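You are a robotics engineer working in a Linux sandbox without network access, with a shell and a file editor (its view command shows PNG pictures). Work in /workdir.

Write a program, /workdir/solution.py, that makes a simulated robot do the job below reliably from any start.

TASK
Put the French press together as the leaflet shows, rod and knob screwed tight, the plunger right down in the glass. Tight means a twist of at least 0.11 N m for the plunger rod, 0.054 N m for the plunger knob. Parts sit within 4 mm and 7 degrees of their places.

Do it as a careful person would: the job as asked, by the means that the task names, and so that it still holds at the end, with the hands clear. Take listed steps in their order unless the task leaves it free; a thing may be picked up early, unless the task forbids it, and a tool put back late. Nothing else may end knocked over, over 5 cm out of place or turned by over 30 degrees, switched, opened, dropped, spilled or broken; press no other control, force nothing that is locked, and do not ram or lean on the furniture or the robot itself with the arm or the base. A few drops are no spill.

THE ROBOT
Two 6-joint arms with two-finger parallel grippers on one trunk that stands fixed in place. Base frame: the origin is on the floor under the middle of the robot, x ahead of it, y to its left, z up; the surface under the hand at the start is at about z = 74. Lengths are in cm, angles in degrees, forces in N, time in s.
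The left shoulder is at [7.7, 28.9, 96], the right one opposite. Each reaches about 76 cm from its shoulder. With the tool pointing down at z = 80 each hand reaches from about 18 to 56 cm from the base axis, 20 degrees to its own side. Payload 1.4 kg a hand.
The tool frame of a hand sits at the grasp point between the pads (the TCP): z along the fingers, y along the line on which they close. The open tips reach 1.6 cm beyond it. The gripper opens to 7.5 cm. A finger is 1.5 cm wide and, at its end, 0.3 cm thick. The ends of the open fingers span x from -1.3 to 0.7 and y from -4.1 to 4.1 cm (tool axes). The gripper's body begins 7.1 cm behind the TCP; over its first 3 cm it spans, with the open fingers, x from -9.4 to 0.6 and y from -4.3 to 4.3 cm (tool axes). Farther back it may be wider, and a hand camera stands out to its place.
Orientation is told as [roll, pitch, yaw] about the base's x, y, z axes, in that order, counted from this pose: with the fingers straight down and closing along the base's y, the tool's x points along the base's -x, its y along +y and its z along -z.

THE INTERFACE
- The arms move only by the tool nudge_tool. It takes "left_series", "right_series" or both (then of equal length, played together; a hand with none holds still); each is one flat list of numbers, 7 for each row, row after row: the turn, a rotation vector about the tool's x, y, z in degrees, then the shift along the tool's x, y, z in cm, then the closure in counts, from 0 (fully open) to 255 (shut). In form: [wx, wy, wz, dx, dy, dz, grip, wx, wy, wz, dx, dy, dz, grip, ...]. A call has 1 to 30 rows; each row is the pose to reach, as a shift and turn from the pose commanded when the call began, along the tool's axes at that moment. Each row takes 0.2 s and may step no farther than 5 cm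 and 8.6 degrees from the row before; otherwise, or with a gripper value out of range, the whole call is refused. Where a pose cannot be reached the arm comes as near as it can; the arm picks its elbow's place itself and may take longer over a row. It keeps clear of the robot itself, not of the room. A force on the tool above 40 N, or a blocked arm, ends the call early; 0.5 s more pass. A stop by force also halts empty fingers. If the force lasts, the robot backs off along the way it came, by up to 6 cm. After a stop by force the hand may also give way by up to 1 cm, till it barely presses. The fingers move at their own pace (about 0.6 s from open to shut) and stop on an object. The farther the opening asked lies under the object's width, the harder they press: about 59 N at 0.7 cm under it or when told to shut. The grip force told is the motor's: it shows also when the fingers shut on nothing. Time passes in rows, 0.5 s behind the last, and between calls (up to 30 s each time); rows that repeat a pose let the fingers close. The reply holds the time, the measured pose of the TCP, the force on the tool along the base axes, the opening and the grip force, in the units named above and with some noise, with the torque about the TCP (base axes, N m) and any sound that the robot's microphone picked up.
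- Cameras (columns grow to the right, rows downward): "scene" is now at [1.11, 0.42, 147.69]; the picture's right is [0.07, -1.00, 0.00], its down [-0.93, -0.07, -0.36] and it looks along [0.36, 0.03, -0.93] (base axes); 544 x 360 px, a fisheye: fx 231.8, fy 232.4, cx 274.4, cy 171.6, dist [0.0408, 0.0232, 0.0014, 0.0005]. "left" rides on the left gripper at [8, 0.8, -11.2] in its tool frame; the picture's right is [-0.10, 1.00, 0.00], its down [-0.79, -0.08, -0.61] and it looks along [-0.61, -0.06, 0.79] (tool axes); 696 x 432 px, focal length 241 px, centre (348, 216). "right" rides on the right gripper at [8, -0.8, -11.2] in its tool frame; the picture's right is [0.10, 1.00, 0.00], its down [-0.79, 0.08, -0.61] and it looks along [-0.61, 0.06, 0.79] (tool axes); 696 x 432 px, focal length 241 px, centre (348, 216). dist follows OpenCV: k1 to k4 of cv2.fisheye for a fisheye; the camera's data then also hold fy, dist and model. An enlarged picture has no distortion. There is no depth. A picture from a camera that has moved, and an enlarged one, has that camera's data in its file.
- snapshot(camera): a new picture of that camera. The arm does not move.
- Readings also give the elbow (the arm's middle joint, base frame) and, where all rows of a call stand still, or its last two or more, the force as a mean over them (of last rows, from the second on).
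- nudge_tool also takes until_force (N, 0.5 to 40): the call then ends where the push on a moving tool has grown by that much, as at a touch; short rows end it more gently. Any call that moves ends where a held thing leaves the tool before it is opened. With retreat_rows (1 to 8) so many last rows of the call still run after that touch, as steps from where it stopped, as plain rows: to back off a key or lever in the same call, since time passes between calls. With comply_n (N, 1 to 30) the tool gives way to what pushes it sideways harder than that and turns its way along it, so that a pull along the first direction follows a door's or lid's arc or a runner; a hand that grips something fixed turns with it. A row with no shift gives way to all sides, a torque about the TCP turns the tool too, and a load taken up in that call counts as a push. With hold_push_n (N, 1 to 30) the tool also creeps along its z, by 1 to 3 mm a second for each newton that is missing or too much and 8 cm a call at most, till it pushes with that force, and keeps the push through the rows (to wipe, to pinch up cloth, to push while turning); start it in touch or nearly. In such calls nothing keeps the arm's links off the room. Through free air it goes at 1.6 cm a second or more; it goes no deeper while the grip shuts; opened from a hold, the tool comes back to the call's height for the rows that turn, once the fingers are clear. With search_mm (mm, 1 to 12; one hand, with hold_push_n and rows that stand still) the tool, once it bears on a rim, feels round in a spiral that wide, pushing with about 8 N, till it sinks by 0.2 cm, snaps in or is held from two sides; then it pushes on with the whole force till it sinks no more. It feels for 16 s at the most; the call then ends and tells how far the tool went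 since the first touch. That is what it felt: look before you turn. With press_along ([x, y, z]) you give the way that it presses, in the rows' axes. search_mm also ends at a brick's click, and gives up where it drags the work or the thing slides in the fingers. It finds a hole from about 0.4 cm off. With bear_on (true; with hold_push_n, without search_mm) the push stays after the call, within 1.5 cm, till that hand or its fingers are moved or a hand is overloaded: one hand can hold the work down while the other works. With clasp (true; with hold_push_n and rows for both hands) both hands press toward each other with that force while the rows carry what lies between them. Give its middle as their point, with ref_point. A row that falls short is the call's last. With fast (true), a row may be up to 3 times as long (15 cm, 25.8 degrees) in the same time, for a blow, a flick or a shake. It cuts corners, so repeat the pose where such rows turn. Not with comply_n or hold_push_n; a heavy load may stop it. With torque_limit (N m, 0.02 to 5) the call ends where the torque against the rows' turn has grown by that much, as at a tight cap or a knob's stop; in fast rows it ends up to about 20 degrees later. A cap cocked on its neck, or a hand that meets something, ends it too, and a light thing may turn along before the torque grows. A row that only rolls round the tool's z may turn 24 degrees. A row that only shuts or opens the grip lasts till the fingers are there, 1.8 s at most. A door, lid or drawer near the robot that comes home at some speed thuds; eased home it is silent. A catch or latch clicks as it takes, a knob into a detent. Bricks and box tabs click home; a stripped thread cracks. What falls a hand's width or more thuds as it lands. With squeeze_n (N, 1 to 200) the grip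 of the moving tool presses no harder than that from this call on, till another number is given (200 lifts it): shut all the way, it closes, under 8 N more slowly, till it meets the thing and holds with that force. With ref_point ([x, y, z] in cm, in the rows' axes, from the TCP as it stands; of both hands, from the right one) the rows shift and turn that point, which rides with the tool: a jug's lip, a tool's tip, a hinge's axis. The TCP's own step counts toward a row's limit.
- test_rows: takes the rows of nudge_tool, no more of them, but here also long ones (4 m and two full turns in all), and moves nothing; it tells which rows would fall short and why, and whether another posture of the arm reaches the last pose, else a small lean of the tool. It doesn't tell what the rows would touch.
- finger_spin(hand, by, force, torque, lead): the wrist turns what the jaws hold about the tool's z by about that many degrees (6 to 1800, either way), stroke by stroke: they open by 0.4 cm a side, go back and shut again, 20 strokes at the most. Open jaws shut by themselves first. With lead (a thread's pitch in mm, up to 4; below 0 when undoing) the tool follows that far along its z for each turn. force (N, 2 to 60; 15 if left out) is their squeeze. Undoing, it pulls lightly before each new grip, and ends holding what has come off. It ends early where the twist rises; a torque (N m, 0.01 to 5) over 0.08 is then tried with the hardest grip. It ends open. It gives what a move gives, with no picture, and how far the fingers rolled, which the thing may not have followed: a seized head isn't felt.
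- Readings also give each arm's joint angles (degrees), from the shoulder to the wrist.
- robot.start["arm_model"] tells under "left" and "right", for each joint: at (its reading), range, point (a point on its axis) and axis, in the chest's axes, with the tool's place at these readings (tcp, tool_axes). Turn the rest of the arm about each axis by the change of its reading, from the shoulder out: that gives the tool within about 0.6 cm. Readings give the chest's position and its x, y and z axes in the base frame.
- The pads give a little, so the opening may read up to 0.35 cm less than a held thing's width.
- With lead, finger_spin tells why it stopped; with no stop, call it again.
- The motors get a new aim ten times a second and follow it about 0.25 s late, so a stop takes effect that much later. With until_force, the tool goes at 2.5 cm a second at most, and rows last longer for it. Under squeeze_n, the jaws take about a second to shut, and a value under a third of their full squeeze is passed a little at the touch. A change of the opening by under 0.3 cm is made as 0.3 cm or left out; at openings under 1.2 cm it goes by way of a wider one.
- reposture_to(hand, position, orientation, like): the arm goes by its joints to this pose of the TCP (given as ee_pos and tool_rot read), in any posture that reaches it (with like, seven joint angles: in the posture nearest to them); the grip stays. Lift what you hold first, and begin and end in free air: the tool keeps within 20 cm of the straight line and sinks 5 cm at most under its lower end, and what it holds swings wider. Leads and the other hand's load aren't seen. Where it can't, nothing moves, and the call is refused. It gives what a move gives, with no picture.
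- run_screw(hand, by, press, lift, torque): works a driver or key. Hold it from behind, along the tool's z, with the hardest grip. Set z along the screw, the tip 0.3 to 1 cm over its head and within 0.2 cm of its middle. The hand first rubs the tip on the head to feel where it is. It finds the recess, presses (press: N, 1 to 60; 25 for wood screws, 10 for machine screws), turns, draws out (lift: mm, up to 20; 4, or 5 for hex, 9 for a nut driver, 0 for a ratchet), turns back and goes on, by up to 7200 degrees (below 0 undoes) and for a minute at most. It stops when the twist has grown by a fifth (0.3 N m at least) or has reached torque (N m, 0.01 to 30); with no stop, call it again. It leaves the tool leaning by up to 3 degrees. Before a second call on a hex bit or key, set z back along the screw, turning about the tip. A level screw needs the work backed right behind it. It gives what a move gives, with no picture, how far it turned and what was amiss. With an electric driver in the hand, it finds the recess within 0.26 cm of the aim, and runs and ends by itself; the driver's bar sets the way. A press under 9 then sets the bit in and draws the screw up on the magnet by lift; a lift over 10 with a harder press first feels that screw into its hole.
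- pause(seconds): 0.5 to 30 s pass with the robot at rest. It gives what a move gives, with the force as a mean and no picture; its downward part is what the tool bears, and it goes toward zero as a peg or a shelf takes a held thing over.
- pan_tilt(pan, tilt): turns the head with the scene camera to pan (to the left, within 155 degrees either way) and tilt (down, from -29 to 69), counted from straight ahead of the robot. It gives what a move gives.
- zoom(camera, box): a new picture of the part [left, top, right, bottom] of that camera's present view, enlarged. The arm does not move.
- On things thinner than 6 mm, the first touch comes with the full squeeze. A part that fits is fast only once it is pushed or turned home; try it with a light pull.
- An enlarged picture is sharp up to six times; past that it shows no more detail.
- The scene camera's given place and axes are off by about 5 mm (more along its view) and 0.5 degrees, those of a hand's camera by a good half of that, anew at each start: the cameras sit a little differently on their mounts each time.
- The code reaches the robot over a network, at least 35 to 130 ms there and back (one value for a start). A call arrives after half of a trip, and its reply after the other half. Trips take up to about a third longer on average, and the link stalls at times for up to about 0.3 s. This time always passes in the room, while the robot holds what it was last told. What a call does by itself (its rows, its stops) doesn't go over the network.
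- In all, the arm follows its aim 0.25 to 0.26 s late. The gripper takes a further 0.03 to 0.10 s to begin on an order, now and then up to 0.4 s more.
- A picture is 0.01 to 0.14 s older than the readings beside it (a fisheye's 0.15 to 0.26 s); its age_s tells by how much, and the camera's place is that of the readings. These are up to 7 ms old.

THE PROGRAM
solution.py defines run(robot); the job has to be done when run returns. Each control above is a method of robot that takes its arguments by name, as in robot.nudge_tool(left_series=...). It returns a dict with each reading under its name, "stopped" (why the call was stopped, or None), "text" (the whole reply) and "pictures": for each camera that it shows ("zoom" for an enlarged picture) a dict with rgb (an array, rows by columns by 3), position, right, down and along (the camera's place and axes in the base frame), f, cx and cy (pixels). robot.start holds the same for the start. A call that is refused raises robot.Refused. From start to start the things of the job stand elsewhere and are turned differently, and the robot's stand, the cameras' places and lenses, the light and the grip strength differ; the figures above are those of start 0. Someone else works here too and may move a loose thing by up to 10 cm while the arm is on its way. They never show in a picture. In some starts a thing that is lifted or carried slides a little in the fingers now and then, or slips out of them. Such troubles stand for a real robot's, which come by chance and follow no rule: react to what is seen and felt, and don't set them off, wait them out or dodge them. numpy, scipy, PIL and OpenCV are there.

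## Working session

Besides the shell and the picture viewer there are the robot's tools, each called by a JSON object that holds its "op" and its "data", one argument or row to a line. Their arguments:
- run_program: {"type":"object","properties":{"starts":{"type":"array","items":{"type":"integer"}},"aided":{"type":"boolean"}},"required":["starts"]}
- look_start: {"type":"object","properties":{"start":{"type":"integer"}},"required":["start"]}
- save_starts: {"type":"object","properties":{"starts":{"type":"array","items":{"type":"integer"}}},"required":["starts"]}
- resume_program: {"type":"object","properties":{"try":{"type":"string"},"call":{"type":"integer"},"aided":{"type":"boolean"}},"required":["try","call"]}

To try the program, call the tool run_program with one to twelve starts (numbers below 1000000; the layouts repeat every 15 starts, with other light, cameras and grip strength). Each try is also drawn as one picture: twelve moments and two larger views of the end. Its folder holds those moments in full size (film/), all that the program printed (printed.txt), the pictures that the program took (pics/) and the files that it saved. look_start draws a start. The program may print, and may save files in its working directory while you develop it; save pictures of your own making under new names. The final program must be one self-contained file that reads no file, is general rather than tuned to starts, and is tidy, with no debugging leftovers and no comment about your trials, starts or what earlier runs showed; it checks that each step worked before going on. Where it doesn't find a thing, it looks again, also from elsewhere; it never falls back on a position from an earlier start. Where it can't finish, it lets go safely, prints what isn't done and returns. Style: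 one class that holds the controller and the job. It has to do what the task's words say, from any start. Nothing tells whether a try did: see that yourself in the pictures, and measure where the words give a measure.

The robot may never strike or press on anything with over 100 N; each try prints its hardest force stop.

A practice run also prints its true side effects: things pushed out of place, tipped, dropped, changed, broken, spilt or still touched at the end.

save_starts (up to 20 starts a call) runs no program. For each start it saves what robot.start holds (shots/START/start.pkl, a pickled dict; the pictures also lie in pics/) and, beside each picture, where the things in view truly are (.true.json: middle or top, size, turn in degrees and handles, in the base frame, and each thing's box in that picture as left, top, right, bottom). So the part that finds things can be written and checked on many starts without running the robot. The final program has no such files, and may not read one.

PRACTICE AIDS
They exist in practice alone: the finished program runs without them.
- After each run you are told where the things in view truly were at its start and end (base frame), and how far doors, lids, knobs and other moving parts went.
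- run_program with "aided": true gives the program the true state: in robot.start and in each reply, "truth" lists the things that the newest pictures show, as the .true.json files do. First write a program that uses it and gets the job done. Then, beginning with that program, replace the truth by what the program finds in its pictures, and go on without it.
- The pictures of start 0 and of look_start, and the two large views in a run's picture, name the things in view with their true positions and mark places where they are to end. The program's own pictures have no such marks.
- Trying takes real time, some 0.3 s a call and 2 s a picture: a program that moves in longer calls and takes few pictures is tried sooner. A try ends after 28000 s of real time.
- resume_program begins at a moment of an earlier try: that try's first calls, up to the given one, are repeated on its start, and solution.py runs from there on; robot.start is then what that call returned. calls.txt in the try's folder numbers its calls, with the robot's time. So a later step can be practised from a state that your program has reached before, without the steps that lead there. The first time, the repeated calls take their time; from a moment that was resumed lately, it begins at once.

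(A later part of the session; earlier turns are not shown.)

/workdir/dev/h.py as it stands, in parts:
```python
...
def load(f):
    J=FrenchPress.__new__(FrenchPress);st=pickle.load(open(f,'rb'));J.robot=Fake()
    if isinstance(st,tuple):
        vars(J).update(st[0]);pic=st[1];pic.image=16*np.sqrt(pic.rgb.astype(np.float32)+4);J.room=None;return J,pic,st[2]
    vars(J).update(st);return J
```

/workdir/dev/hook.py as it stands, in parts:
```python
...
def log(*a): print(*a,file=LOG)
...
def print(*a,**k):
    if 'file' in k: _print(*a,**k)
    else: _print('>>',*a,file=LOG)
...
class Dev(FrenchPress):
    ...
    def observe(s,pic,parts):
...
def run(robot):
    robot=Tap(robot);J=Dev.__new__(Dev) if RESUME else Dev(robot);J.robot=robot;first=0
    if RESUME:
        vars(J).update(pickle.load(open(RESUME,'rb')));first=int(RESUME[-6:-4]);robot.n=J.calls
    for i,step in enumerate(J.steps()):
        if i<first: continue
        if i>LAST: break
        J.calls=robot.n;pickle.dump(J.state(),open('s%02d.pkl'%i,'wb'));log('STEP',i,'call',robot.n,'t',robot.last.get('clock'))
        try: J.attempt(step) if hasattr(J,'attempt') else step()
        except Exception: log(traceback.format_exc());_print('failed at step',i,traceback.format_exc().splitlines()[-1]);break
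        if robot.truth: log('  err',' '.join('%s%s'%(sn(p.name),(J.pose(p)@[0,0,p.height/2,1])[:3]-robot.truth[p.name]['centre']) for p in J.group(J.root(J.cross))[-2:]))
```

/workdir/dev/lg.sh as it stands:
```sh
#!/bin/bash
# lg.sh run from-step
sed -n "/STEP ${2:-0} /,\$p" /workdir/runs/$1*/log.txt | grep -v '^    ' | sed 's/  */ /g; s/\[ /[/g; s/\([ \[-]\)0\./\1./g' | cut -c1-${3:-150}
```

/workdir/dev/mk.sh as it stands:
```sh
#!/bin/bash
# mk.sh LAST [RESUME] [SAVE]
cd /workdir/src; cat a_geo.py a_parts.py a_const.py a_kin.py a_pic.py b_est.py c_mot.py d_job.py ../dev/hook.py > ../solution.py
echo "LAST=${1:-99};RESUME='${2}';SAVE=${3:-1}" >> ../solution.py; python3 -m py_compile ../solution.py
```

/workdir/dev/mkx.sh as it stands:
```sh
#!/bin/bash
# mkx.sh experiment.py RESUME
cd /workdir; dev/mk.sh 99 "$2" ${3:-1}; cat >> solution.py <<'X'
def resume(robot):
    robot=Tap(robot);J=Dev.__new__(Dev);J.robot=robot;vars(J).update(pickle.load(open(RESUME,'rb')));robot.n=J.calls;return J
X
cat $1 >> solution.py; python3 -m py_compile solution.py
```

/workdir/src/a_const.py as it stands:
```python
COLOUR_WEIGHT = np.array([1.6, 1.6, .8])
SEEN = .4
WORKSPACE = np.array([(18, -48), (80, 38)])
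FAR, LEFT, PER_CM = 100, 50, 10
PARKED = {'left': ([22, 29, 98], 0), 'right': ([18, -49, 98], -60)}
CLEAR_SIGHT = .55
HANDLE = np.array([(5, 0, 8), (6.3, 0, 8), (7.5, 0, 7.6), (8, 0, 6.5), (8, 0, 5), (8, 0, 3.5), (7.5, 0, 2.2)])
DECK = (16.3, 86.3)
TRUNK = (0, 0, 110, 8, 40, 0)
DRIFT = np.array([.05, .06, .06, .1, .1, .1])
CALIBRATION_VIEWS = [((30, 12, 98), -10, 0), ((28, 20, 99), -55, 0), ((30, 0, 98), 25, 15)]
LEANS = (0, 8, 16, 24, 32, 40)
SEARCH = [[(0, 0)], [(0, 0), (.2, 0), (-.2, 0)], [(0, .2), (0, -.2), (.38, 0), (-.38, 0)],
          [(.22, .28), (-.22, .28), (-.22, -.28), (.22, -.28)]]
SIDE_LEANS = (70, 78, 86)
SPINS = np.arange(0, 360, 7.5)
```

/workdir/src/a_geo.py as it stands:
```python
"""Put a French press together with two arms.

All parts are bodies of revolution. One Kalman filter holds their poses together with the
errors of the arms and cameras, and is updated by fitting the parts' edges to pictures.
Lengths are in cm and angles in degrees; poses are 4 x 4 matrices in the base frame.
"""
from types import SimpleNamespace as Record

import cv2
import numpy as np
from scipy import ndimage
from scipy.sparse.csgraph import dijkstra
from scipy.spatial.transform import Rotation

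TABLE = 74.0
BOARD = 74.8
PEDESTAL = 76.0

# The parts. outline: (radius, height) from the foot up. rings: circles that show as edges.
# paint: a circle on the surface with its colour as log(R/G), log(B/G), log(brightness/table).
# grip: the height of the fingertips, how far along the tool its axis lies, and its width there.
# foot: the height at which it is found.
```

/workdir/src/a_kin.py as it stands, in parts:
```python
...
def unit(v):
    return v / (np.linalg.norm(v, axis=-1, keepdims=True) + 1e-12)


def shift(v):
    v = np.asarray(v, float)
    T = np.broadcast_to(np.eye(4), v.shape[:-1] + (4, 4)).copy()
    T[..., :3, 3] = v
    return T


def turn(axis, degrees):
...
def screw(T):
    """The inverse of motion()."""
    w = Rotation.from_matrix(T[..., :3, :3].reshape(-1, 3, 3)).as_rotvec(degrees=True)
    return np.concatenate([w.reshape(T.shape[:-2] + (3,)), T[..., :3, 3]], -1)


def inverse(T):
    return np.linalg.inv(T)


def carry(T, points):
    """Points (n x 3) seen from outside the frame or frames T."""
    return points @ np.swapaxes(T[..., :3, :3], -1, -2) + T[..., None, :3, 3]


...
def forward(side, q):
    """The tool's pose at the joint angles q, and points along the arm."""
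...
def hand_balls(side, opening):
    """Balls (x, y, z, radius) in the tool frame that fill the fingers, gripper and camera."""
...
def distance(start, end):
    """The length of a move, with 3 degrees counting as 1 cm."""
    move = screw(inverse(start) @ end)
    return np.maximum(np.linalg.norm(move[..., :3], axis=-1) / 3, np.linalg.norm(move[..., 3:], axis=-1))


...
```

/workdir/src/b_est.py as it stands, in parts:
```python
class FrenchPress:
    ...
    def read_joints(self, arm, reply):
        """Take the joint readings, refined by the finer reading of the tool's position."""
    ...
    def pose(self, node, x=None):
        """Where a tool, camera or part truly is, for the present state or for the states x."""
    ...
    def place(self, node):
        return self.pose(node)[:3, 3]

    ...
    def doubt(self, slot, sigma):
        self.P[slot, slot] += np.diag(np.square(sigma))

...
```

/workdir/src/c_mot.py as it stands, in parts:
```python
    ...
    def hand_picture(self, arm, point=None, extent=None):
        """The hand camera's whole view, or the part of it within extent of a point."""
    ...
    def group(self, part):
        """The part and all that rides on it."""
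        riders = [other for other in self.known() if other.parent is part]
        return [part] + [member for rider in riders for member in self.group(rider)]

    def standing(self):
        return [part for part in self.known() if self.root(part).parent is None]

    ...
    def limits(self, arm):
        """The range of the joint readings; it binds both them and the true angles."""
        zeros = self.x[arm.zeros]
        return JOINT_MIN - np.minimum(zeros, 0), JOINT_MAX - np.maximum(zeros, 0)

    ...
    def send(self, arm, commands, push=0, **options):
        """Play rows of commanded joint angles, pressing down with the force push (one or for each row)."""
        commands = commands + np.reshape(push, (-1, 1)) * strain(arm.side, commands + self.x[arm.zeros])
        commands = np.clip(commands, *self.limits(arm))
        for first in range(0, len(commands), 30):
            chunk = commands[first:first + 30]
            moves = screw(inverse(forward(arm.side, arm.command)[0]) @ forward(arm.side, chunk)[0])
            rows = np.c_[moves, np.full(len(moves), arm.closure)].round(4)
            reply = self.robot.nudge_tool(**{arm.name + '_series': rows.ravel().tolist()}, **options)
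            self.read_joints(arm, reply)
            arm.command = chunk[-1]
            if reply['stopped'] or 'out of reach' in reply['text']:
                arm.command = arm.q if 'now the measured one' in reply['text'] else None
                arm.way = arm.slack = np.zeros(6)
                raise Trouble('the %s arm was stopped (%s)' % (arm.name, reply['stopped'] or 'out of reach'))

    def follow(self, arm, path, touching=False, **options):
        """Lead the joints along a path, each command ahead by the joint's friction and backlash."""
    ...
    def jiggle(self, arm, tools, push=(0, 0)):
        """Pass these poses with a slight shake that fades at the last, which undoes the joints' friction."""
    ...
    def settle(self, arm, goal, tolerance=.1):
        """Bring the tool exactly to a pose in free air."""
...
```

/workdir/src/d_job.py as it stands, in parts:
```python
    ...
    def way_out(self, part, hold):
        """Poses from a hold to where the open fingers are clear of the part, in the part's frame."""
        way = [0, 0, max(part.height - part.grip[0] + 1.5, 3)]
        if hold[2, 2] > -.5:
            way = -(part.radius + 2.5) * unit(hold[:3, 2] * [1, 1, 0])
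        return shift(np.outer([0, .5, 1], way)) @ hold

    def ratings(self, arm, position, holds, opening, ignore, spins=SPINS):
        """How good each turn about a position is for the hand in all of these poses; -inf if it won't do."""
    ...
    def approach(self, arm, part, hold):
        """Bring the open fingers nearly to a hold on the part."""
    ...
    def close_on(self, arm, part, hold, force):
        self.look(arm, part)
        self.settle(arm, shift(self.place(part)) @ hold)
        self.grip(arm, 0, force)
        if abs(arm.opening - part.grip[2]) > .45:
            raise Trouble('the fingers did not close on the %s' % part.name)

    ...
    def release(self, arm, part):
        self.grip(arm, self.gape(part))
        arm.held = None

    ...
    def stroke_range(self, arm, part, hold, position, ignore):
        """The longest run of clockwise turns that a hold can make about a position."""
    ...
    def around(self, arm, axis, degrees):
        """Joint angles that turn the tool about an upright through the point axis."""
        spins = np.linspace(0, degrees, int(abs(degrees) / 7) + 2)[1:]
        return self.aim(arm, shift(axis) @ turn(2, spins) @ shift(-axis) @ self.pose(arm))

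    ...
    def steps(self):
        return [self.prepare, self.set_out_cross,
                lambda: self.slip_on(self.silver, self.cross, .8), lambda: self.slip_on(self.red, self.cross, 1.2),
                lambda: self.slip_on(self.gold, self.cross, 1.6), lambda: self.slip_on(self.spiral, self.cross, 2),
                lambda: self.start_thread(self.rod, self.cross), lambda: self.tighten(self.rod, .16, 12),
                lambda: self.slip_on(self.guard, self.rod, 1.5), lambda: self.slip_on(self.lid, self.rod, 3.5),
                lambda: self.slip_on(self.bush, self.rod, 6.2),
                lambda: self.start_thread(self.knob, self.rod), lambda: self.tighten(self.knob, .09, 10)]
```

```bash
cd /workdir; dev/lg.sh 026 7 200 | grep -v '^ *o[0-9]\|settle' | head -70; sed -n '1,400p' runs/026_start0/send.txt | sed -n '95,125p' | cut -c1-220
```

```text
STEP 7 call 198 t 415.9
 route l 2 [35. -. 97.] .1s
>> stroke 202.5 [-.17 -.02 -.35] [1.5 -1.2 9.1] [.08 .14 .02]
>> at [. . 3.05] .4178362103375975 [35.3, -.2, 85.4] -127.0 108.0
>> stroke 202.5 [-. .02 -.34] [1.6 -1. 10.8] [.09 .12 .01]
>> at [-. . 3.] .15633591474167016 [35.3, -.2, 85.4] 31.0 108.0
>> stroke 202.5 [-.04 .11 -.37] [.6 .2 8.4] [.08 .15 .02]
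>> at [. . 2.89] .09554307915083013 [35.3, -.2, 85.3] -171.0 108.0
>> stroke 202.5 [.07 .16 -.31] [1.3 .5 11.7] [.01 .16 .02]
>> at [-. -. 2.9] .06568891899915769 [35.3, -.2, 85.3] -12.0 108.0
>> stroke 202.5 [-.19 -.02 -.27] [.8 .2 10.8] [.07 .19 .03]
>> at [. . 2.8] .14731009318454255 [35.3, -.2, 85.2] 147.0 107.0
>> stroke 202.5 [. .04 -.27] [2.7 -3. 11.7] [.03 .14 .03]
>> at [-. -. 2.75] .12150309502002238 [35.3, -.2, 85.1] -57.0 107.0
>> stroke 202.5 [-.12 .11 -.28] [1.1 -.4 11.9] [.05 .2 .02]
>> at [. . 2.69] .15084261219631578 [35.3, -.3, 85.1] 102.0 106.0
>> stroke 202.5 [-.12 .02 -.27] [1. 1.2 9.1] [.08 .14 . ]
>> at [-. -. 2.62] .13674009284057753 [35.3, -.3, 85.0] -99.0 106.0
>> stroke 202.5 [.13 .27 -.3 ] [.7 -.3 9.9] [.06 .13 . ]
>> at [-. . 2.58] .023014207526953313 [35.3, -.3, 85.0] 61.0 106.0
>> stroke 202.5 [-.05 .17 -.36] [-.1 -1.2 11.4] [.17 .2 .04]
>> at [. -. 2.54] .12809540182987916 [35.2, -.3, 84.9] -109.0 104.0
>> stroke 202.5 [-.23 -.02 -.59] [.2 -.8 9.3] [.11 .11 .01]
>> at [. . 2.52] .27365763437181717 [35.0, -.3, 84.9] -115.0 99.0
>> stroke 202.5 [-.16 .13 -.61] [1.1 -.3 8.9] [.11 .12 . ]
>> at [. . 2.53] .3405970099991545 [34.7, -.4, 84.9] -122.0 92.0
>> stroke 202.5 [-.22 .06 -.64] [-.2 -.6 8.8] [.14 .08 . ]
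>> at [. . 2.51] .363737790266486 [34.4, -.5, 84.9] -131.0 85.0
>> stroke 202.5 [-.23 .05 -.58] [.1 -.5 8.8] [.18 .04 .01]
>> at [. . 2.51] .42951186131732716 [34.0, -.7, 84.9] -146.0 70.0
>> stroke 202.5 [-.4 -.01 -.61] [. .2 8.1] [.17 .12 .02]
>> at [. . 2.52] .4589546091298715 [33.7, -.9, 84.9] -160.0 58.0
>> stroke 202.5 [.19 .23 -.62] [.5 -.1 11. ] [-.09 -.13 .01]
>> at [. . 2.51] .4711998909281947 [33.8, -.5, 84.9] -173.0 45.0
 err spi[-.41 .06 . ] rod[-.35 .05 -.04]
STEP 8 call 362 t 873.5
 pick right splash guard lean 8 q [59. 42. 95. 35. 91. 6.]
 route l 2 [22. 29. 98.] .1s
 route r 3 [27. 4. 80.] .2s
 width 1.65 28.1
 route r 2 [33. -1. 99.] .2s
>> enter (0, 0) [-.01 .1 -.82] [.1 .9 -.1]
>> down [-.07 .08 .18] [-.3 -.3 -.4]
 err rod[-.33 .18 .09] gua[-.38 .18 .04]
c289 l n2 dq [ 0.02 -0.02 -0.01  0.1  -0.01 -0.  ] lag [ 0.    0.18 -0.3   0.14  0.06  0.03] F [-0.2  0.9  0.7] z 91.15
c290 l n9 dq [0.1  0.29 0.1  0.01 0.1  0.2 ] lag [-0.04 -0.19 -0.37  0.15 -0.08 -0.2 ] F [ 0.2  1.3 10.7] z 90.91
c291 l n30 dq [   5.2     0.37   -0.67   -1.51  -16.2  -197.8 ] lag [ 0.25 -0.57 -0.04  0.15 -0.22 -0.15] F [ 0.7 -0.3  9.9] z 90.89
c292 l n9 dq [-0.11 -0.13 -0.22  0.2   0.21  0.2 ] lag [ 0.02  0.29 -0.06 -0.06 -0.14 -0.15] F [0.  0.1 0.2] z 91.08
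c293 l n2 dq [-0.03 -0.01 -0.01 -0.    0.01 -0.  ] lag [ 0.05  0.3  -0.05 -0.06 -0.15 -0.15] F [-0.1  0.3  0.1] z 91.09
c295 l n30 dq [ -5.06  -0.32   0.5    1.71  15.28 197.7 ] lag [ 0.13 -0.53  0.06  0.4  -0.2  -0.11] F [ 1.4 -1.5  0.4] z 91.23
c297 l n10 dq [-0.12  0.08  0.   -0.09  0.71 -0.2 ] lag [-0.06 -0.02  0.1  -0.22  0.08 -0.15] F [ 0.2 -0.5 -0.5] z 91.08
c298 l n2 dq [-0.01  0.   -0.01  0.09  0.    0.  ] lag [-0.06 -0.02  0.11 -0.3   0.08 -0.16] F [ 0.9 -0.4  0.8] z 91.09
c299 l n9 dq [-0.01 -0.01  0.62 -0.48  0.   -0.  ] lag [-0.02  0.04 -0.67  0.35  0.06 -0.16] F [-0.1  0.3  8.8] z 90.82
c300 l n30 dq [   5.4    -0.03    0.01   -2.23  -16.6  -197.2 ] lag [ 0.24 -0.34 -0.33  0.15  0.3  -0.62] F [-0.1 -1.2 11.4] z 90.76
c301 l n9 dq [-0.25 -0.3   0.02  0.03  0.28  0.11] lag [ 0.07  0.4  -0.09 -0.17 -0.17 -0.22] F [ 0.6 -1.7  4. ] z 90.96
c302 l n2 dq [ 0.07  0.01  0.09 -0.12  0.01 -0.  ] lag [-0.    0.39 -0.18 -0.05 -0.18 -0.21] F [ 1.  -0.2  0.1] z 90.92
c304 l n30 dq [ -5.58   0.75  -0.85   2.88  16.09 197.3 ] lag [ 0.04 -0.75  0.2   0.38 -0.24  0.39] F [ 1.2 -0.9  0. ] z 90.92
c306 l n10 dq [ 0.48 -0.65  0.84 -0.59  0.31 -0.  ] lag [-0.01 -0.08 -0.04 -0.17 -0.02 -0.19] F [-0.2 -0.6 -0.7] z 90.92
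c307 l n2 dq [-0.02  0.    0.01  0.11 -0.09 -0.  ] lag [ 0.02 -0.08 -0.05 -0.28  0.07 -0.19] F [-1.4  1.3  0.2] z 90.92
c308 l n9 dq [-0.04  0.2   0.21 -0.19  0.08  0.1 ] lag [ 0.07 -0.25 -0.27  0.09 -0.06 -0.25] F [ 0.2  0.4 10.4] z 90.69
c309 l n30 dq [   5.65    0.05    0.47   -2.9   -17.08 -196.7 ] lag [ 0.16 -0.79 -0.34  0.22  0.44 -1.01] F [ 0.2 -0.8  9.3] z 90.36
c310 l n9 dq [-0.16 -0.28  0.01 -0.01  0.28 -0.  ] lag [ 0.04  0.29 -0.07 -0.12 -0.23 -0.1 ] F [-0.2 -1.1  0.9] z 90.55
c311 l n2 dq [-0.01 -0.02  0.06 -0.13  0.    0.09] lag [ 0.05  0.31 -0.13  0.01 -0.23 -0.2 ] F [1.4 0.1 0.8] z 90.54
c313 l n30 dq [ -4.83  -0.3    0.22   3.02  17.11 197.71] lag [ 0.11 -0.31 -0.04  0.07 -0.46 -0.02] F [ 0.9 -0.8 -0.8] z 90.75
c315 l n10 dq [-0.32 -0.11 -0.49  0.11 -0.29 -1.3 ] lag [-0.05  0.11 -0.05 -0.43 -0.08  0.12] F [0.3 0.3 0. ] z 91.03
c316 l n10 dq [-0.05 -0.07  0.4  -0.72 -0.12  0.2 ] lag [-0.02  0.22 -0.41  0.06  0.01  0.12] F [-2.1  1.2 -0.7] z 90.91
c317 l n2 dq [-0.   -0.   -0.01 -0.01 -0.    0.  ] lag [-0.02  0.23 -0.39  0.07  0.01  0.12] F [ 0.1 -0.1  0.9] z 90.92
c318 l n9 dq [ 0.08  0.39 -0.1   0.11 -0.09 -0.  ] lag [-0.11 -0.22 -0.18 -0.13  0.08  0.08] F [ 0.2  0.1 11.6] z 90.70
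c319 l n30 dq [   5.41    0.32    0.12   -2.29  -16.71 -197.3 ] lag [ 0.25 -0.73 -0.41  0.41  0.62 -0.28] F [ 1.1 -0.3  8.9] z 90.34
c320 l n9 dq [-0.12 -0.02 -0.4   0.21  0.31  0.2 ] lag [-0.05  0.24  0.12 -0.25 -0.28 -0.07] F [-0.2 -0.3  0.8] z 90.54
c321 l n2 dq [ 0.    0.01 -0.03  0.07 -0.   -0.01] lag [-0.05  0.24  0.14 -0.32 -0.28 -0.07] F [-0.2  0.3 -0.1] z 90.54
c323 l n30 dq [ -4.7   -0.4    0.53   2.13  16.7  197.9 ] lag [ 0.35 -0.62  0.39 -0.06 -0.29  0.45] F [ 1.  -1.6  0.7] z 90.70
c325 l n10 dq [-0.29 -0.27  0.01 -0.11 -0.1  -0.3 ] lag [-0.01  0.05 -0.37  0.12 -0.04  0.  ] F [-0.3  0.3 -0.4] z 90.82
c326 l n2 dq [-0.01 -0.04 -0.13  0.29  0.    0.1 ] lag [-0.01  0.09 -0.24 -0.17 -0.04 -0.1 ] F [-0.6  1.1  0.2] z 90.91
c327 l n9 dq [ 0.18  0.27  0.22 -0.17  0.11  0.1 ] lag [-0.19 -0.18 -0.53  0.2  -0.14 -0.06] F [ 0.4  0.1 10.9] z 90.62
```

View /workdir/runs/026_start0/film.png

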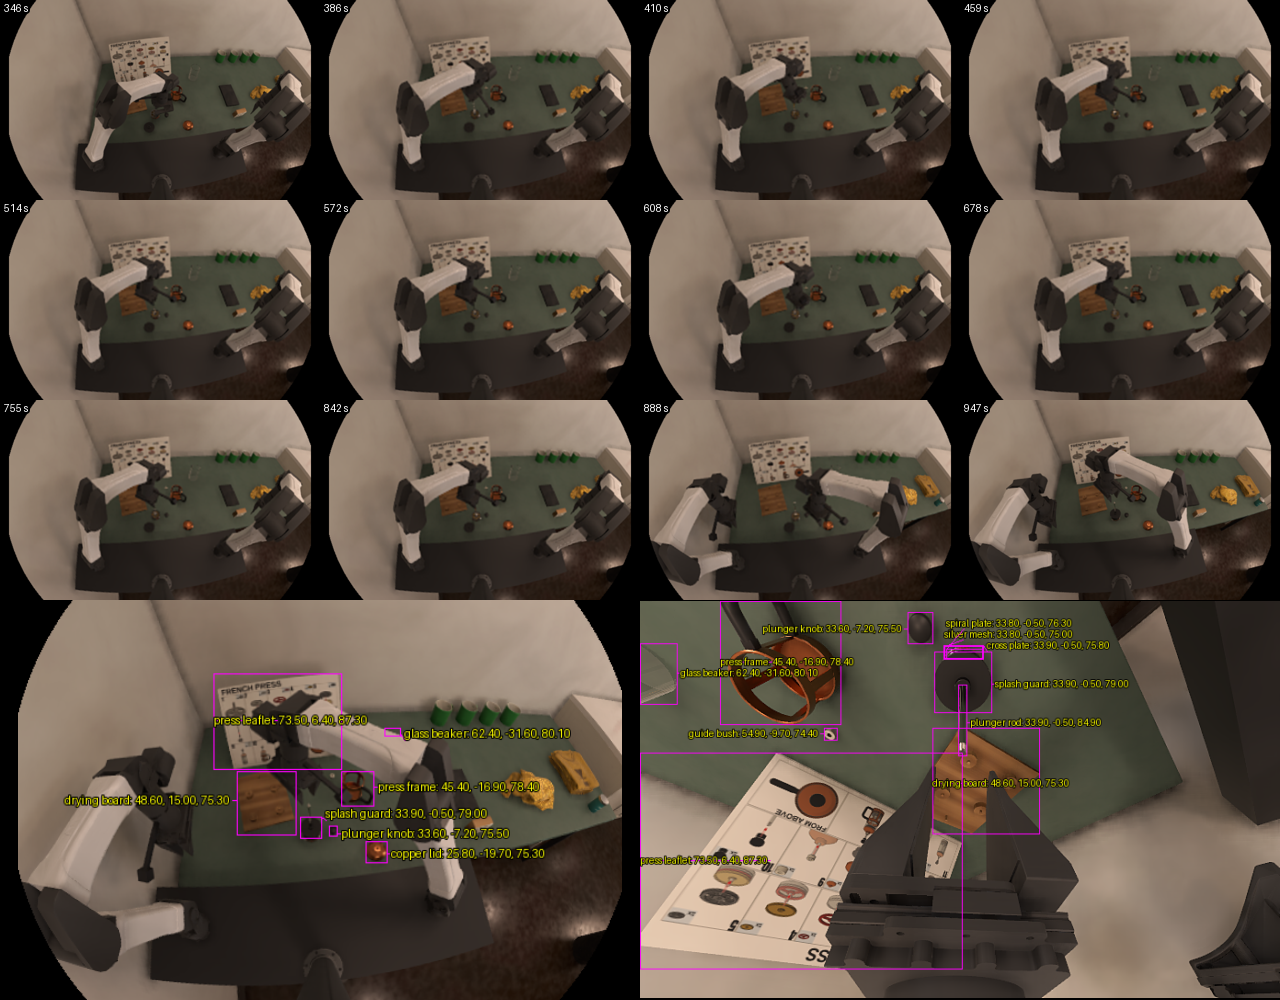

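```bash
cd /workdir; cat > dev/ex7.py <<'X'
def run(robot):
    J=resume(robot);robot=J.robot;part=J.rod;arm=J.left
    hold=J.hold(part,0);spins=J.stroke_range(arm,part,hold,J.place(part),J.group(J.cross)+J.arms)
    if len(spins)<10:
        hold=J.hold(part,8);spins=J.stroke_range(arm,part,hold,J.place(part),J.group(J.cross)+J.arms)
    log(spins)
    hold=turn(2,spins[len(spins)//2-4])@hold
    J.approach(arm,part,hold)
    def yaws():
        J.doubt(J.cross.slot,[0,0,0,.2,.2,0]);J.observe(J.hand_picture(arm,J.place(part),4),J.standing())
        return robot.truth['plunger rod']['yaw'],robot.truth['cross plate']['yaw']
    for press,limit,grip in ((0,.03,0),(12,.03,1),(12,.06,1),(12,.09,1),(12,.12,1),(2,.3,1),(4,.3,1),(6,.3,1),(8,.3,1),(20,.3,1)):
        if grip: J.close_on(arm,part,hold,200)
        else: J.settle(arm,shift(J.place(part))@hold)
        y0=yaws();start=J.pose(arm);J.jiggle(arm,start[None],(0,press));t0=arm.torque.copy();f0=arm.force.copy()
        try:
            J.follow(arm,J.around(arm,J.place(part),-60),True,push=press,torque_limit=limit);r='ran';lag=arm.command-arm.q
        except Trouble as t: r=robot.last['text'].splitlines()[0][:200];lag=None
        log('X',press,limit,r,'turned',screw(J.pose(arm)@inverse(start))[2].round(1),'lag',lag,'F',f0,arm.force,'T',t0,arm.torque,'grip',robot.last['left_grip_force'],arm.opening)
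        if lag is not None: J.jiggle(arm,J.pose(arm)[None],(press,0))
        J.release(arm,part);log('X yaws',y0,yaws())
        J.follow(arm,J.around(arm,J.place(part),-screw(J.pose(arm)@inverse(start))[2]))
    J.close_on(arm,part,hold,200);J.jiggle(arm,J.pose(arm)[None],(0,12));y0=yaws()
    r=robot.finger_spin(hand='left',by=120,force=59,torque=.2,lead=1);log('X',r['text']);J.read_joints(arm,r);log('X',y0,yaws())
X
dev/mkx.sh dev/ex7.py /workdir/runs/026_start0/s08.pkl 0
```

```text
(no output)
```

{"op": "resume_program", "data": {
  "try": "026_start0",
  "call": 362,
  "aided": true
}}

```text
start 0: the program ran to its end; ended at 1118 s after 120 calls; force stops 0; side effects: none; picture: runs/027_start0/film.png
truly, at the start (base frame, cm): press frame middle [45.4, -16.9, 78.4], turned -138.0 degrees; glass beaker middle [62.4, -31.6, 80.1], turned 131.0 degrees; cross plate middle [56.6, -0.8, 75.8], turned 88.0 degrees; silver mesh middle [49.7, 19.9, 76.2], turned -79.0 degrees; red spacer middle [51.4, 11.0, 76.2], turned -79.0 degrees; gold mesh middle [40.9, 18.1, 76.2], turned -79.0 degrees; spiral plate middle [42.6, 9.3, 76.3], turned -79.0 degrees; splash guard middle [27.0, 4.1, 75.2], turned 120.0 degrees; copper lid middle [25.8, -19.7, 75.3], turned -129.0 degrees; guide bush middle [54.9, -9.7, 74.4], turned -10.0 degrees; plunger rod middle [57.0, 16.7, 83.1], turned -169.0 degrees; plunger knob middle [33.6, -7.2, 75.5], turned 25.0 degrees; drying board middle [48.6, 15.1, 75.3], turned -79.0 degrees; press leaflet middle [73.5, 6.4, 87.3], turned -87.0 degrees
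truly, at the end (base frame, cm): press frame middle [45.4, -16.9, 78.4], turned -138.0 degrees; glass beaker middle [62.4, -31.6, 80.1], turned 131.0 degrees; cross plate middle [32.1, 0.4, 75.8], turned 109.0 degrees; silver mesh middle [32.1, 0.4, 75.0], turned 112.0 degrees; red spacer middle [32.1, 0.4, 75.4], turned -99.0 degrees; gold mesh middle [32.1, 0.4, 75.8], turned -137.0 degrees; spiral plate middle [32.1, 0.4, 76.3], turned -162.0 degrees; splash guard middle [27.0, 4.1, 75.2], turned 120.0 degrees; copper lid middle [25.8, -19.7, 75.3], turned -129.0 degrees; guide bush middle [54.9, -9.7, 74.4], turned -10.0 degrees; plunger rod middle [32.1, 0.4, 84.9], turned -110.0 degrees; plunger knob middle [33.6, -7.2, 75.5], turned 25.0 degrees; price sign middle [28.0, -57.0, 77.0], turned -86.0 degrees; drying board middle [48.6, 15.0, 75.3], turned -79.0 degrees; slate middle [44.0, -56.0, 74.7], turned -90.0 degrees; press leaflet middle [73.5, 6.4, 87.3], turned -87.0 degrees
```

```bash
cd /workdir; grep -A12 '^X' runs/027_start0/log.txt | grep -v '^  \|^--\|^right_\|^chest\|^head' | cut -c1-400
```

```text
X 0 0.03 ran turned -59.8 lag [-0.25 -0.76  0.37 -0.2  -0.   -0.28] F [-0.7  0.7  0.2] [ 1.  -1.4  0.2] T [-0.03  0.02  0.03] [-0.01 -0.04  0.05] grip 0.2 2.38
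X yaws (-173.0, 45.0) (-173.0, 45.0)
X 12 0.03 clock: 916.9 turned -1.1 lag None F [ 0.2 -0.7 10.4] [-1.7  1.7 -0.6] T [ 0.14  0.14 -0.02] [ 0.03  0.   -0.01] grip 59.3 0.46
X yaws (-173.0, 45.0) (-168.0, 50.0)
X 12 0.06 clock: 932.4 turned -2.9 lag None F [ 0.2  0.7 10.5] [-1.2  2.   0. ] T [-0.05  0.03  0.  ] [0.07 0.   0.  ] grip 58.7 0.48
X yaws (-168.0, 50.0) (-163.0, 55.0)
X 12 0.09 clock: 945.4 turned -6.6 lag None F [-0.9  0.9 10.1] [-0.9  1.5  0.4] T [0.07 0.07 0.01] [ 0.01 -0.03 -0.05] grip 59.1 0.46
X yaws (-163.0, 55.0) (-158.0, 60.0)
X 12 0.12 ran turned -59.7 lag [-0.25  1.46  3.02  0.95 -1.95 -0.34] F [-0.4  0.8  9.2] [-0.2 -1.5 10.5] T [-0.1  -0.03 -0.01] [0.07 0.08 0.03] grip 58.6 0.46
X yaws (-158.0, 60.0) (-159.0, 59.0)
X 2 0.3 ran turned -59.7 lag [-0.34 -0.88  0.92  0.03  0.39 -0.42] F [ 0.8 -1.3  0.4] [-0.1 -1.9  2.7] T [-0.02  0.05  0.01] [0.09 0.06 0.05] grip 59.5 0.48
X yaws (-159.0, 59.0) (141.0, 0.0)
X 4 0.3 ran turned -59.8 lag [-0.23 -0.33  1.37  0.   -0.29 -0.35] F [ 0.8 -2.2  4.7] [-0.5 -0.7  3.1] T [ 0.01  0.06 -0.03] [-0.05  0.01  0.02] grip 58.6 0.48
X yaws (141.0, -1.0) (86.0, -56.0)
X 6 0.3 ran turned -59.4 lag [-0.22  0.    1.93  0.43 -0.53 -0.72] F [0.2 1.1 3.8] [ 0.  -1.3  6.3] T [-0.03  0.08  0.  ] [0.03 0.04 0.05] grip 59.1 0.48
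X yaws (86.0, -56.0) (35.0, -106.0)
X 8 0.3 ran turned -59.8 lag [-0.19  0.53  2.23  0.36 -0.81 -0.26] F [0.6 0.8 7.7] [-1.4 -0.7  7.8] T [-0.05  0.09 -0.03] [-0.03  0.04  0.02] grip 58.7 0.46
X yaws (35.0, -107.0) (7.0, -134.0)
X 20 0.3 ran turned -59.7 lag [-0.25  3.31  4.39  1.12 -3.54 -0.39] F [-1.4  2.1 16. ] [ 0.4 -0.8 18.1] T [0.03 0.06 0.  ] [0.07 0.12 0.  ] grip 59.1 0.46
X yaws (7.0, -134.0) (7.0, -134.0)
X clock: 1117.6
left_ee_pos: [31.72, -1.64, 90.75]
left_tool_rot: [1.5, -1.5, -87.0]
left_contact_force: [0.6, -0.2, 0.5]
left_mean force: [0.35, -0.27, 0.74]
left_wrist_torque: [0.02, -0.01, -0.01]
left_grip_width: 7.5
left_grip_force: 0.1
left_joint angles: [54.4, 38.3, 0.0, 69.5, 70.1, 90.5, -32.6]
left_elbow: [16.7, 15.1, 116.7]
X (7.0, -134.0) (-110.0, 109.0)
```

```bash
cd /workdir; tail -14 runs/027_start0/log.txt | cut -c1-500; grep '^  c[0-9]' runs/027_start0/log.txt | cut -c1-500; tail -3 runs/027_start0/calls.txt | cut -c1-300
```

```text
right_contact_force: [0.4, 0.5, -0.7]
right_mean force: [0.01, -0.12, 0.13]
right_wrist_torque: [-0.01, 0.0, -0.01]
right_grip_width: 2.29
right_grip_force: 0.0
right_joint angles: [-58.9, -1.1, 0.0, 104.6, 74.3, 90.0, -4.4]
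right_elbow: [6.79, -31.32, 122.41]
chest position: [0.0, 0.02, 96.0]
chest axes: [[1.0, 0.0, 0.0], [0.0, 1.0, 0.0], [0.0, 0.0, 1.0]]
head pan, tilt: [-6.1, 57.9]
fingers rolled: 120.0
strokes: 2
  o126 c482 l f962 cro82 sil65 red69 gol74 spi75 rod81 gua59 kno51 | 0.1 0.02
X (7.0, -134.0) (-110.0, 109.0)
  c384 stopped in row 2 (left hand): the torque grew by the amount asked; the commanded pose is now the measured one
  c395 stopped in row 2 (left hand): the torque grew by the amount asked; the commanded pose is now the measured one
  c405 stopped in row 3 (left hand): the torque grew by the amount asked; the commanded pose is now the measured one
480 1069.3 s zoom
481 1117.6 s finger_spin
482 1117.7 s zoom
```

```bash
cd /workdir/dev; cat > w1.py <<'X'
exec(open('h.py').read())
J=load('../runs/026_start0/s08.pkl');part=J.rod
part.grip=(.5,1.,1.6)
def way_out(part,hold):
    return shift(np.outer([0,.5,1],-(part.radius+2.5)*unit(hold[:3,2]*[1,1,0])))@hold
for lean in (54,56,58,60,-48,-50,-52):
  for arm in J.arms:
    hold=J.hold(part,lean)
    m=J.ratings(arm,J.place(part),way_out(part,hold),3.4,J.group(J.cross)+J.arms)
    b=hand_balls(arm.side,1.6);c=carry(hold,b[:,:3]);big=b[:,3]>1.2
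    rod=(np.hypot(np.hypot(c[:,0],c[:,1]),np.maximum(c[:,2]-16.7,0))-b[:,3]-.3)[b[:,2]<-7].min()
    print(lean,arm.name,'rodgap %.2f'%rod,'floor %.2f'%((c[:,2]-b[:,3])[big].min()+2.55),SPINS[m>0].astype(int),m.max().round(1))
X
python3 w1.py
```

```text
54 left rodgap 1.33 floor 2.33 [262 270 277 285 292 300 307] 3.4
54 right rodgap 1.33 floor 2.33 [37 45 52 75 82 90 97] 2.7
56 left rodgap 1.72 floor 1.77 [270 277 285 292 300 307] 3.4
56 right rodgap 1.72 floor 1.77 [37 45 82 90 97] 2.6
58 left rodgap 2.12 floor 1.21 [270 277 285 292 300 307] 3.4
58 right rodgap 2.12 floor 1.21 [37 45 82 90 97] 2.6
60 left rodgap 2.52 floor 0.66 [] -inf
60 right rodgap 2.52 floor 0.66 [] -inf
-48 left rodgap 1.64 floor 0.55 [] -inf
-48 right rodgap 1.64 floor 0.55 [] -inf
-50 left rodgap 2.16 floor 0.15 [] -inf
-50 right rodgap 2.16 floor 0.15 [] -inf
-52 left rodgap 2.67 floor -0.25 [] -inf
-52 right rodgap 2.67 floor -0.25 [] -inf
```

```bash
cd /workdir; sed -i 's/if hold\[2, 2\] > -.5:/if hold[2, 2] > -.62:/' src/d_job.py; cat > dev/ex8.py <<'X'
def run(robot):
    J=resume(robot);robot=J.robot;part=J.rod;arm=J.left;part.grip=(.5,1.,1.6)
    hold=turn(2,300)@J.hold(part,55)
    J.approach(arm,part,hold)
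    def yaws():
        J.doubt(J.cross.slot,[0,0,0,.2,.2,0]);J.observe(J.hand_picture(arm),J.standing())
        a,b=robot.truth['plunger rod']['yaw'],robot.truth['cross plate']['yaw']
        return a,b,(a-b)%360,robot.truth['plunger rod']['centre']
    for press,limit in ((8,.1),(8,.2),(12,.15),(12,1),(16,.2),(16,1),(20,1),(25,1),(30,1)):
        J.close_on(arm,part,hold,200)
        y0=yaws();start=J.pose(arm);J.jiggle(arm,start[None],(0,press));t0=arm.torque.copy();f0=arm.force.copy()
        try:
            J.follow(arm,J.around(arm,J.place(part),-28),True,push=press,torque_limit=limit);r='ran';lag=arm.command-arm.q
        except Trouble as t: r=str(t);lag=None
        log('X',press,limit,r,'turned',screw(J.pose(arm)@inverse(start))[2].round(1),'lag',lag,'F',f0,arm.force,'T',t0,arm.torque,'grip',robot.last['left_grip_force'],arm.opening)
        if lag is not None: J.jiggle(arm,J.pose(arm)[None],(press,0))
        J.release(arm,part);log('X yaws',y0,yaws())
        J.follow(arm,J.around(arm,J.place(part),-screw(J.pose(arm)@inverse(start))[2]))
X
dev/mkx.sh dev/ex8.py /workdir/runs/026_start0/s08.pkl 0
```

```text
(no output)
```

{"op": "resume_program", "data": {
  "try": "026_start0",
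  "call": 362,
  "aided": true
}}

```text
start 0: the program crashed; ended at 1018 s after 91 calls; force stops 0; side effects: fp rod is still touched; picture: runs/028_start0/film.png
truly, at the start (base frame, cm): press frame middle [45.4, -16.9, 78.4], turned -138.0 degrees; glass beaker middle [62.4, -31.6, 80.1], turned 131.0 degrees; cross plate middle [56.6, -0.8, 75.8], turned 88.0 degrees; silver mesh middle [49.7, 19.9, 76.2], turned -79.0 degrees; red spacer middle [51.4, 11.0, 76.2], turned -79.0 degrees; gold mesh middle [40.9, 18.1, 76.2], turned -79.0 degrees; spiral plate middle [42.6, 9.3, 76.3], turned -79.0 degrees; splash guard middle [27.0, 4.1, 75.2], turned 120.0 degrees; copper lid middle [25.8, -19.7, 75.3], turned -129.0 degrees; guide bush middle [54.9, -9.7, 74.4], turned -10.0 degrees; plunger rod middle [57.0, 16.7, 83.1], turned -169.0 degrees; plunger knob middle [33.6, -7.2, 75.5], turned 25.0 degrees; drying board middle [48.6, 15.1, 75.3], turned -79.0 degrees; press leaflet middle [73.5, 6.4, 87.3], turned -87.0 degrees
truly, at the end (base frame, cm): press frame middle [45.4, -16.9, 78.4], turned -138.0 degrees; glass beaker middle [62.4, -31.6, 80.1], turned 131.0 degrees; cross plate middle [35.4, -1.1, 75.8], turned -134.0 degrees; silver mesh middle [35.4, -1.1, 75.0], turned -131.0 degrees; red spacer middle [35.4, -1.2, 75.4], turned 17.0 degrees; gold mesh middle [35.4, -1.2, 75.8], turned -20.0 degrees; spiral plate middle [35.4, -1.1, 76.3], turned -45.0 degrees; splash guard middle [27.0, 4.1, 75.2], turned 120.0 degrees; copper lid middle [25.8, -19.7, 75.3], turned -129.0 degrees; guide bush middle [54.9, -9.7, 74.4], turned -10.0 degrees; plunger rod middle [35.4, -1.1, 84.9], turned -2.0 degrees; plunger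 knob middle [33.6, -7.2, 75.5], turned 25.0 degrees; drying board middle [48.6, 15.0, 75.3], turned -79.0 degrees; price sign middle [28.0, -57.0, 77.0], turned -86.0 degrees; slate middle [44.0, -56.0, 74.7], turned -90.0 degrees; press leaflet middle [73.5, 6.4, 87.3], turned -87.0 degrees
Traceback (most recent call last):
  File "solution.py", line 1395, in run
    y0=yaws();start=J.pose(arm);J.jiggle(arm,start[None],(0,press));t0=arm.torque.copy();f0=arm.force.copy()
                                ~~~~~~~~^^^^^^^^^^^^^^^^^^^^^^^^^^^
  File "solution.py", line 963, in jiggle
    self.send(arm, path + arm.bias + shake, np.interp(range(len(path)), [-1, len(tools) + 2], push))
    ~~~~~~~~~^^^^^^^^^^^^^^^^^^^^^^^^^^^^^^^^^^^^^^^^^^^^^^^^^^^^^^^^^^^^^^^^^^^^^^^^^^^^^^^^^^^^^^^
  File "solution.py", line 1360, in send
    try: super().send(arm,commands,*a,**k)
         ~~~~~~~~~~~~^^^^^^^^^^^^^^^^^^^^^
  File "solution.py", line 923, in send
    reply = self.robot.nudge_tool(**{arm.name + '_series': rows.ravel().tolist()}, **options)
  File "solution.py", line 1324, in f
    o=getattr(s.r,k)(**a);s.n+=1
Refused: row 1 steps farther than a row can; nothing moved
```

```bash
cd /workdir; grep -v '^  settle\|^  o' runs/028_start0/log.txt | cut -c1-300; cat runs/028_start0/printed.txt | tail
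```

```text
  route l 3 [31.  3. 78.] 0.2s
X 8 0.1 ran turned -27.1 lag [-0.16  2.71  0.64  6.13  2.42 -1.03] F [ 0.9 -0.9  5.7] [-0.7 -0.6  7. ] T [-0.14  0.01 -0.02] [-0.02  0.11  0.03] grip 58.8 1.5
X yaws (-173.0, 45.0, 142.0, [33.9, -0.5, 84.9]) (159.0, 18.0, 141.0, [34.0, -0.6, 84.9])
X 8 0.2 ran turned -28.3 lag [-0.41  2.61  0.79  5.92  2.38 -0.98] F [-0.7  0.5  7. ] [ 0.8 -0.6  7.5] T [-0.06 -0.04 -0.04] [-0.08  0.11  0.05] grip 59.0 1.5
X yaws (159.0, 17.0, 142.0, [33.9, -0.6, 84.9]) (131.0, -11.0, 142.0, [34.0, -0.6, 84.9])
X 12 0.15 ran turned -27.4 lag [-0.3   3.64  1.55  8.14  3.95 -1.19] F [ 0.7 -0.9  8.7] [ 0.2 -1.3 10.4] T [-0.18 -0.11 -0.02] [-0.06  0.13  0.15] grip 58.5 1.52
X yaws (131.0, -11.0, 142.0, [34.0, -0.6, 84.9]) (103.0, -37.0, 140.0, [34.2, -0.7, 84.9])
X 12 1 ran turned -27.1 lag [-0.21  3.46  1.72  8.43  3.95 -1.15] F [-0.5  1.7 10. ] [ 0.1 -0.7 10.8] T [-0.22 -0.09 -0.04] [-0.22  0.13  0.08] grip 59.6 1.52
X yaws (104.0, -37.0, 141.0, [34.2, -0.7, 84.9]) (77.0, -62.0, 139.0, [34.5, -0.8, 84.9])
X 16 0.2 ran turned -27.2 lag [-0.41  4.52  2.17 11.25  5.3  -1.57] F [ 0.5 -1.  12.4] [ 0.2 -0.2 12.8] T [-0.2  -0.04 -0.01] [-0.24  0.17  0.06] grip 59.1 1.5
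X yaws (77.0, -62.0, 139.0, [34.6, -0.8, 84.9]) (51.0, -83.0, 134.0, [34.8, -0.9, 84.9])
X 16 1 ran turned -27.8 lag [-0.48  4.64  2.14 11.44  5.47 -1.72] F [ 0.  -1.6 12.7] [ 0.4 -1.7 12.7] T [-0.05  0.08  0.01] [-0.19  0.18  0.04] grip 59.4 1.5
X yaws (52.0, -83.0, 135.0, [34.8, -0.9, 84.9]) (24.0, -110.0, 134.0, [35.0, -1.1, 84.9])
X 20 1 ran turned -27.3 lag [-0.4   5.46  2.77 13.63  6.97 -1.77] F [-1.6 -0.3 17.6] [-0.4 -2.4 17.1] T [-0.26 -0.14  0.05] [-0.24  0.19  0.07] grip 58.7 1.52
X yaws (24.0, -110.0, 134.0, [35.0, -1.1, 84.9]) (-3.0, -135.0, 132.0, [35.4, -1.1, 84.9])
  File "solution.py", line 923, in send
    reply = self.robot.nudge_tool(**{arm.name + '_series': rows.ravel().tolist()}, **options)
  File "solution.py", line 1324, in f
    o=getattr(s.r,k)(**a);s.n+=1
           ~~~~~~~~~~~~^^
Refused: row 1 steps farther than a row can; nothing moved
```

```bash
cd /workdir; python3 - <<'X'
p='src/c_mot.py';s=open(p).read()
s=s.replace("""        commands = np.clip(commands, *self.limits(arm))
""","""        commands = np.vstack([arm.command, np.clip(commands, *self.limits(arm))])
        poses = forward(arm.side, commands)[0]
        knots = np.cumsum(np.r_[0, 1 + distance(poses[:-1], poses[1:]) // LONGEST_ROW])
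        commands = np.array([np.interp(np.arange(1, knots[-1] + 1), knots, angles) for angles in commands.T]).T
""")
open(p,'w').write(s)
open('src/a_const.py','a').write('LONGEST_ROW = 2.7\n')
X
sed -i 's/for press,limit in .*/for press,limit in ((20,.12),(20,.16),(20,1),(25,.2),(25,1),(30,1),(30,1),(35,1),(35,1),(41,1),(41,1)):/' dev/ex8.py;dev/mkx.sh dev/ex8.py /workdir/runs/026_start0/s08.pkl 0
```

```text
(no output)
```

{"op": "resume_program", "data": {
  "try": "026_start0",
  "call": 362,
  "aided": true
}}

```text
start 0: the program crashed; ended at 980 s after 60 calls; force stops 0; side effects: fp rod is still touched; picture: runs/029_start0/film.png
truly, at the start (base frame, cm): press frame middle [45.4, -16.9, 78.4], turned -138.0 degrees; glass beaker middle [62.4, -31.6, 80.1], turned 131.0 degrees; cross plate middle [56.6, -0.8, 75.8], turned 88.0 degrees; silver mesh middle [49.7, 19.9, 76.2], turned -79.0 degrees; red spacer middle [51.4, 11.0, 76.2], turned -79.0 degrees; gold mesh middle [40.9, 18.1, 76.2], turned -79.0 degrees; spiral plate middle [42.6, 9.3, 76.3], turned -79.0 degrees; splash guard middle [27.0, 4.1, 75.2], turned 120.0 degrees; copper lid middle [25.8, -19.7, 75.3], turned -129.0 degrees; guide bush middle [54.9, -9.7, 74.4], turned -10.0 degrees; plunger rod middle [57.0, 16.7, 83.1], turned -169.0 degrees; plunger knob middle [33.6, -7.2, 75.5], turned 25.0 degrees; drying board middle [48.6, 15.1, 75.3], turned -79.0 degrees; press leaflet middle [73.5, 6.4, 87.3], turned -87.0 degrees
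truly, at the end (base frame, cm): press frame middle [45.4, -16.9, 78.4], turned -138.0 degrees; glass beaker middle [62.4, -31.6, 80.1], turned 131.0 degrees; cross plate middle [33.4, -0.2, 75.8], turned 19.0 degrees; silver mesh middle [33.4, -0.2, 75.0], turned 22.0 degrees; red spacer middle [33.4, -0.2, 75.4], turned 171.0 degrees; gold mesh middle [33.4, -0.2, 75.8], turned 133.0 degrees; spiral plate middle [33.5, -0.2, 76.3], turned 108.0 degrees; splash guard middle [27.0, 4.1, 75.2], turned 120.0 degrees; copper lid middle [25.8, -19.7, 75.3], turned -129.0 degrees; guide bush middle [54.9, -9.7, 74.4], turned -10.0 degrees; plunger rod middle [33.4, -0.2, 84.9], turned 97.0 degrees; plunger knob middle [33.6, -7.2, 75.5], turned 25.0 degrees; drying board middle [48.6, 15.0, 75.3], turned -79.0 degrees; price sign middle [28.0, -57.0, 77.0], turned -86.0 degrees; slate middle [44.0, -56.0, 74.7], turned -90.0 degrees; press leaflet middle [73.5, 6.4, 87.3], turned -87.0 degrees
Traceback (most recent call last):
  File "solution.py", line 1399, in run
    y0=yaws();start=J.pose(arm);J.jiggle(arm,start[None],(0,press));t0=arm.torque.copy();f0=arm.force.copy()
                                ~~~~~~~~^^^^^^^^^^^^^^^^^^^^^^^^^^^
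  File "solution.py", line 967, in jiggle
    self.send(arm, path + arm.bias + shake, np.interp(range(len(path)), [-1, len(tools) + 2], push))
    ~~~~~~~~~^^^^^^^^^^^^^^^^^^^^^^^^^^^^^^^^^^^^^^^^^^^^^^^^^^^^^^^^^^^^^^^^^^^^^^^^^^^^^^^^^^^^^^^
  File "solution.py", line 1364, in send
    try: super().send(arm,commands,*a,**k)
         ~~~~~~~~~~~~^^^^^^^^^^^^^^^^^^^^^
  File "solution.py", line 933, in send
    raise Trouble('the %s arm was stopped (%s)' % (arm.name, reply['stopped'] or 'out of reach'))
<run_path>.Trouble: the left arm was stopped (out of reach)
```

```bash
cd /workdir; grep -v '^  settle\|^  o' runs/029_start0/log.txt | cut -c1-300; cat runs/029_start0/printed.txt | tail -3
```

```text
  route l 3 [31.  3. 78.] 0.2s
  c377 stopped in row 3 (left hand): the torque grew by the amount asked; the commanded pose is now the measured one
X 20 0.12 the left arm was stopped (stopped in row 3 (left hand): the torque grew by the amount asked; the commanded pose is now the measured one) turned -5.2 lag None F [ 0.3 -1.6 16. ] [-1.2  1.6  3.1] T [-0.17 -0.02 -0.02] [ 0.18 -0.04  0.01] grip 58.8 1.5
X yaws (-173.0, 45.0, 142.0, [33.8, -0.5, 84.9]) (-179.0, 47.0, 134.0, [33.5, -0.7, 84.9])
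X 20 0.16 ran turned -29.1 lag [-0.35  5.26  3.17 11.34  7.89 -0.65] F [ 1.5 -0.8 15.1] [-1.5 -0.4 20.7] T [-0.26 -0.19 -0.01] [-0.2  -0.05  0.02] grip 59.1 1.52
X yaws (-179.0, 47.0, 134.0, [33.4, -0.8, 84.9]) (153.0, 47.0, 106.0, [33.3, -0.7, 84.9])
X 20 1 ran turned -28.7 lag [-0.38  4.92  2.92 12.34  7.82 -0.91] F [-0.3 -0.1 17.1] [ 0.2 -1.  19.3] T [-0.2  -0.14  0.  ] [-0.08  0.16 -0.03] grip 58.9 1.5
X yaws (153.0, 47.0, 106.0, [33.3, -0.7, 84.9]) (124.0, 46.0, 78.0, [33.3, -0.8, 84.9])
X 25 0.2 ran turned -28.3 lag [-0.28  6.26  3.69 14.05  8.73 -1.66] F [ 1.2 -3.  18.7] [-1.6 -0.2 24.6] T [-0.17 -0.06 -0.06] [-0.23  0.    0.13] grip 59.0 1.5
X yaws (124.0, 46.0, 78.0, [33.3, -0.8, 84.9]) (98.0, 19.0, 79.0, [33.5, -0.2, 84.9])
  c422 left hand out of reach, approached as far as the arm can: row 8 (row 8: the arm would meet the robot's body; short by 0.4 cm and 1.0 degrees)
  File "solution.py", line 933, in send
    raise Trouble('the %s arm was stopped (%s)' % (arm.name, reply['stopped'] or 'out of reach'))
<run_path>.Trouble: the left arm was stopped (out of reach)
```

```bash
cd /workdir; sed -i 's/self.slip_on(self.guard, self.rod, 1.5)/self.slip_on(self.guard, self.rod, 1.25)/' src/d_job.py; sed -i 's/for p in J.group(J.root(J.cross))\[-2:\]))/for p in J.group(J.root(J.cross))[-4:]),[(sn(p.name),robot.truth[p.name]["foot_top_z"]) for p in J.group(J.root(J.cross))[-2:]])/' dev/hook.py; dev/mk.sh 12 /workdir/runs/026_start0/s08.pkl 1; sed -i 's/^        if i>LAST: break$//; s/^        try: J.attempt/        if i>=LAST: break\n        try: J.attempt/' dev/hook.py solution.py; tail -14 solution.py | cut -c1-120
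```

```text
        t=time.time();r=super().route(arm,goal);log('  route',arm.name[0],len(r),goal[:3,3].round(0),'%.1fs'%(time.time(
def run(robot):
    robot=Tap(robot);J=Dev.__new__(Dev) if RESUME else Dev(robot);J.robot=robot;first=0
    if RESUME:
        vars(J).update(pickle.load(open(RESUME,'rb')));first=int(RESUME[-6:-4]);robot.n=J.calls
    for i,step in enumerate(J.steps()):
        if i<first: continue

        J.calls=robot.n;pickle.dump(J.state(),open('s%02d.pkl'%i,'wb'));log('STEP',i,'call',robot.n,'t',robot.last.get('
        if i>=LAST: break
        try: J.attempt(step) if hasattr(J,'attempt') else step()
        except Exception: log(traceback.format_exc());_print('failed at step',i,traceback.format_exc().splitlines()[-1])
        if robot.truth: log('  err',' '.join('%s%s'%(sn(p.name),(J.pose(p)@[0,0,p.height/2,1])[:3]-robot.truth[p.name]['
LAST=12;RESUME='/workdir/runs/026_start0/s08.pkl';SAVE=1
```

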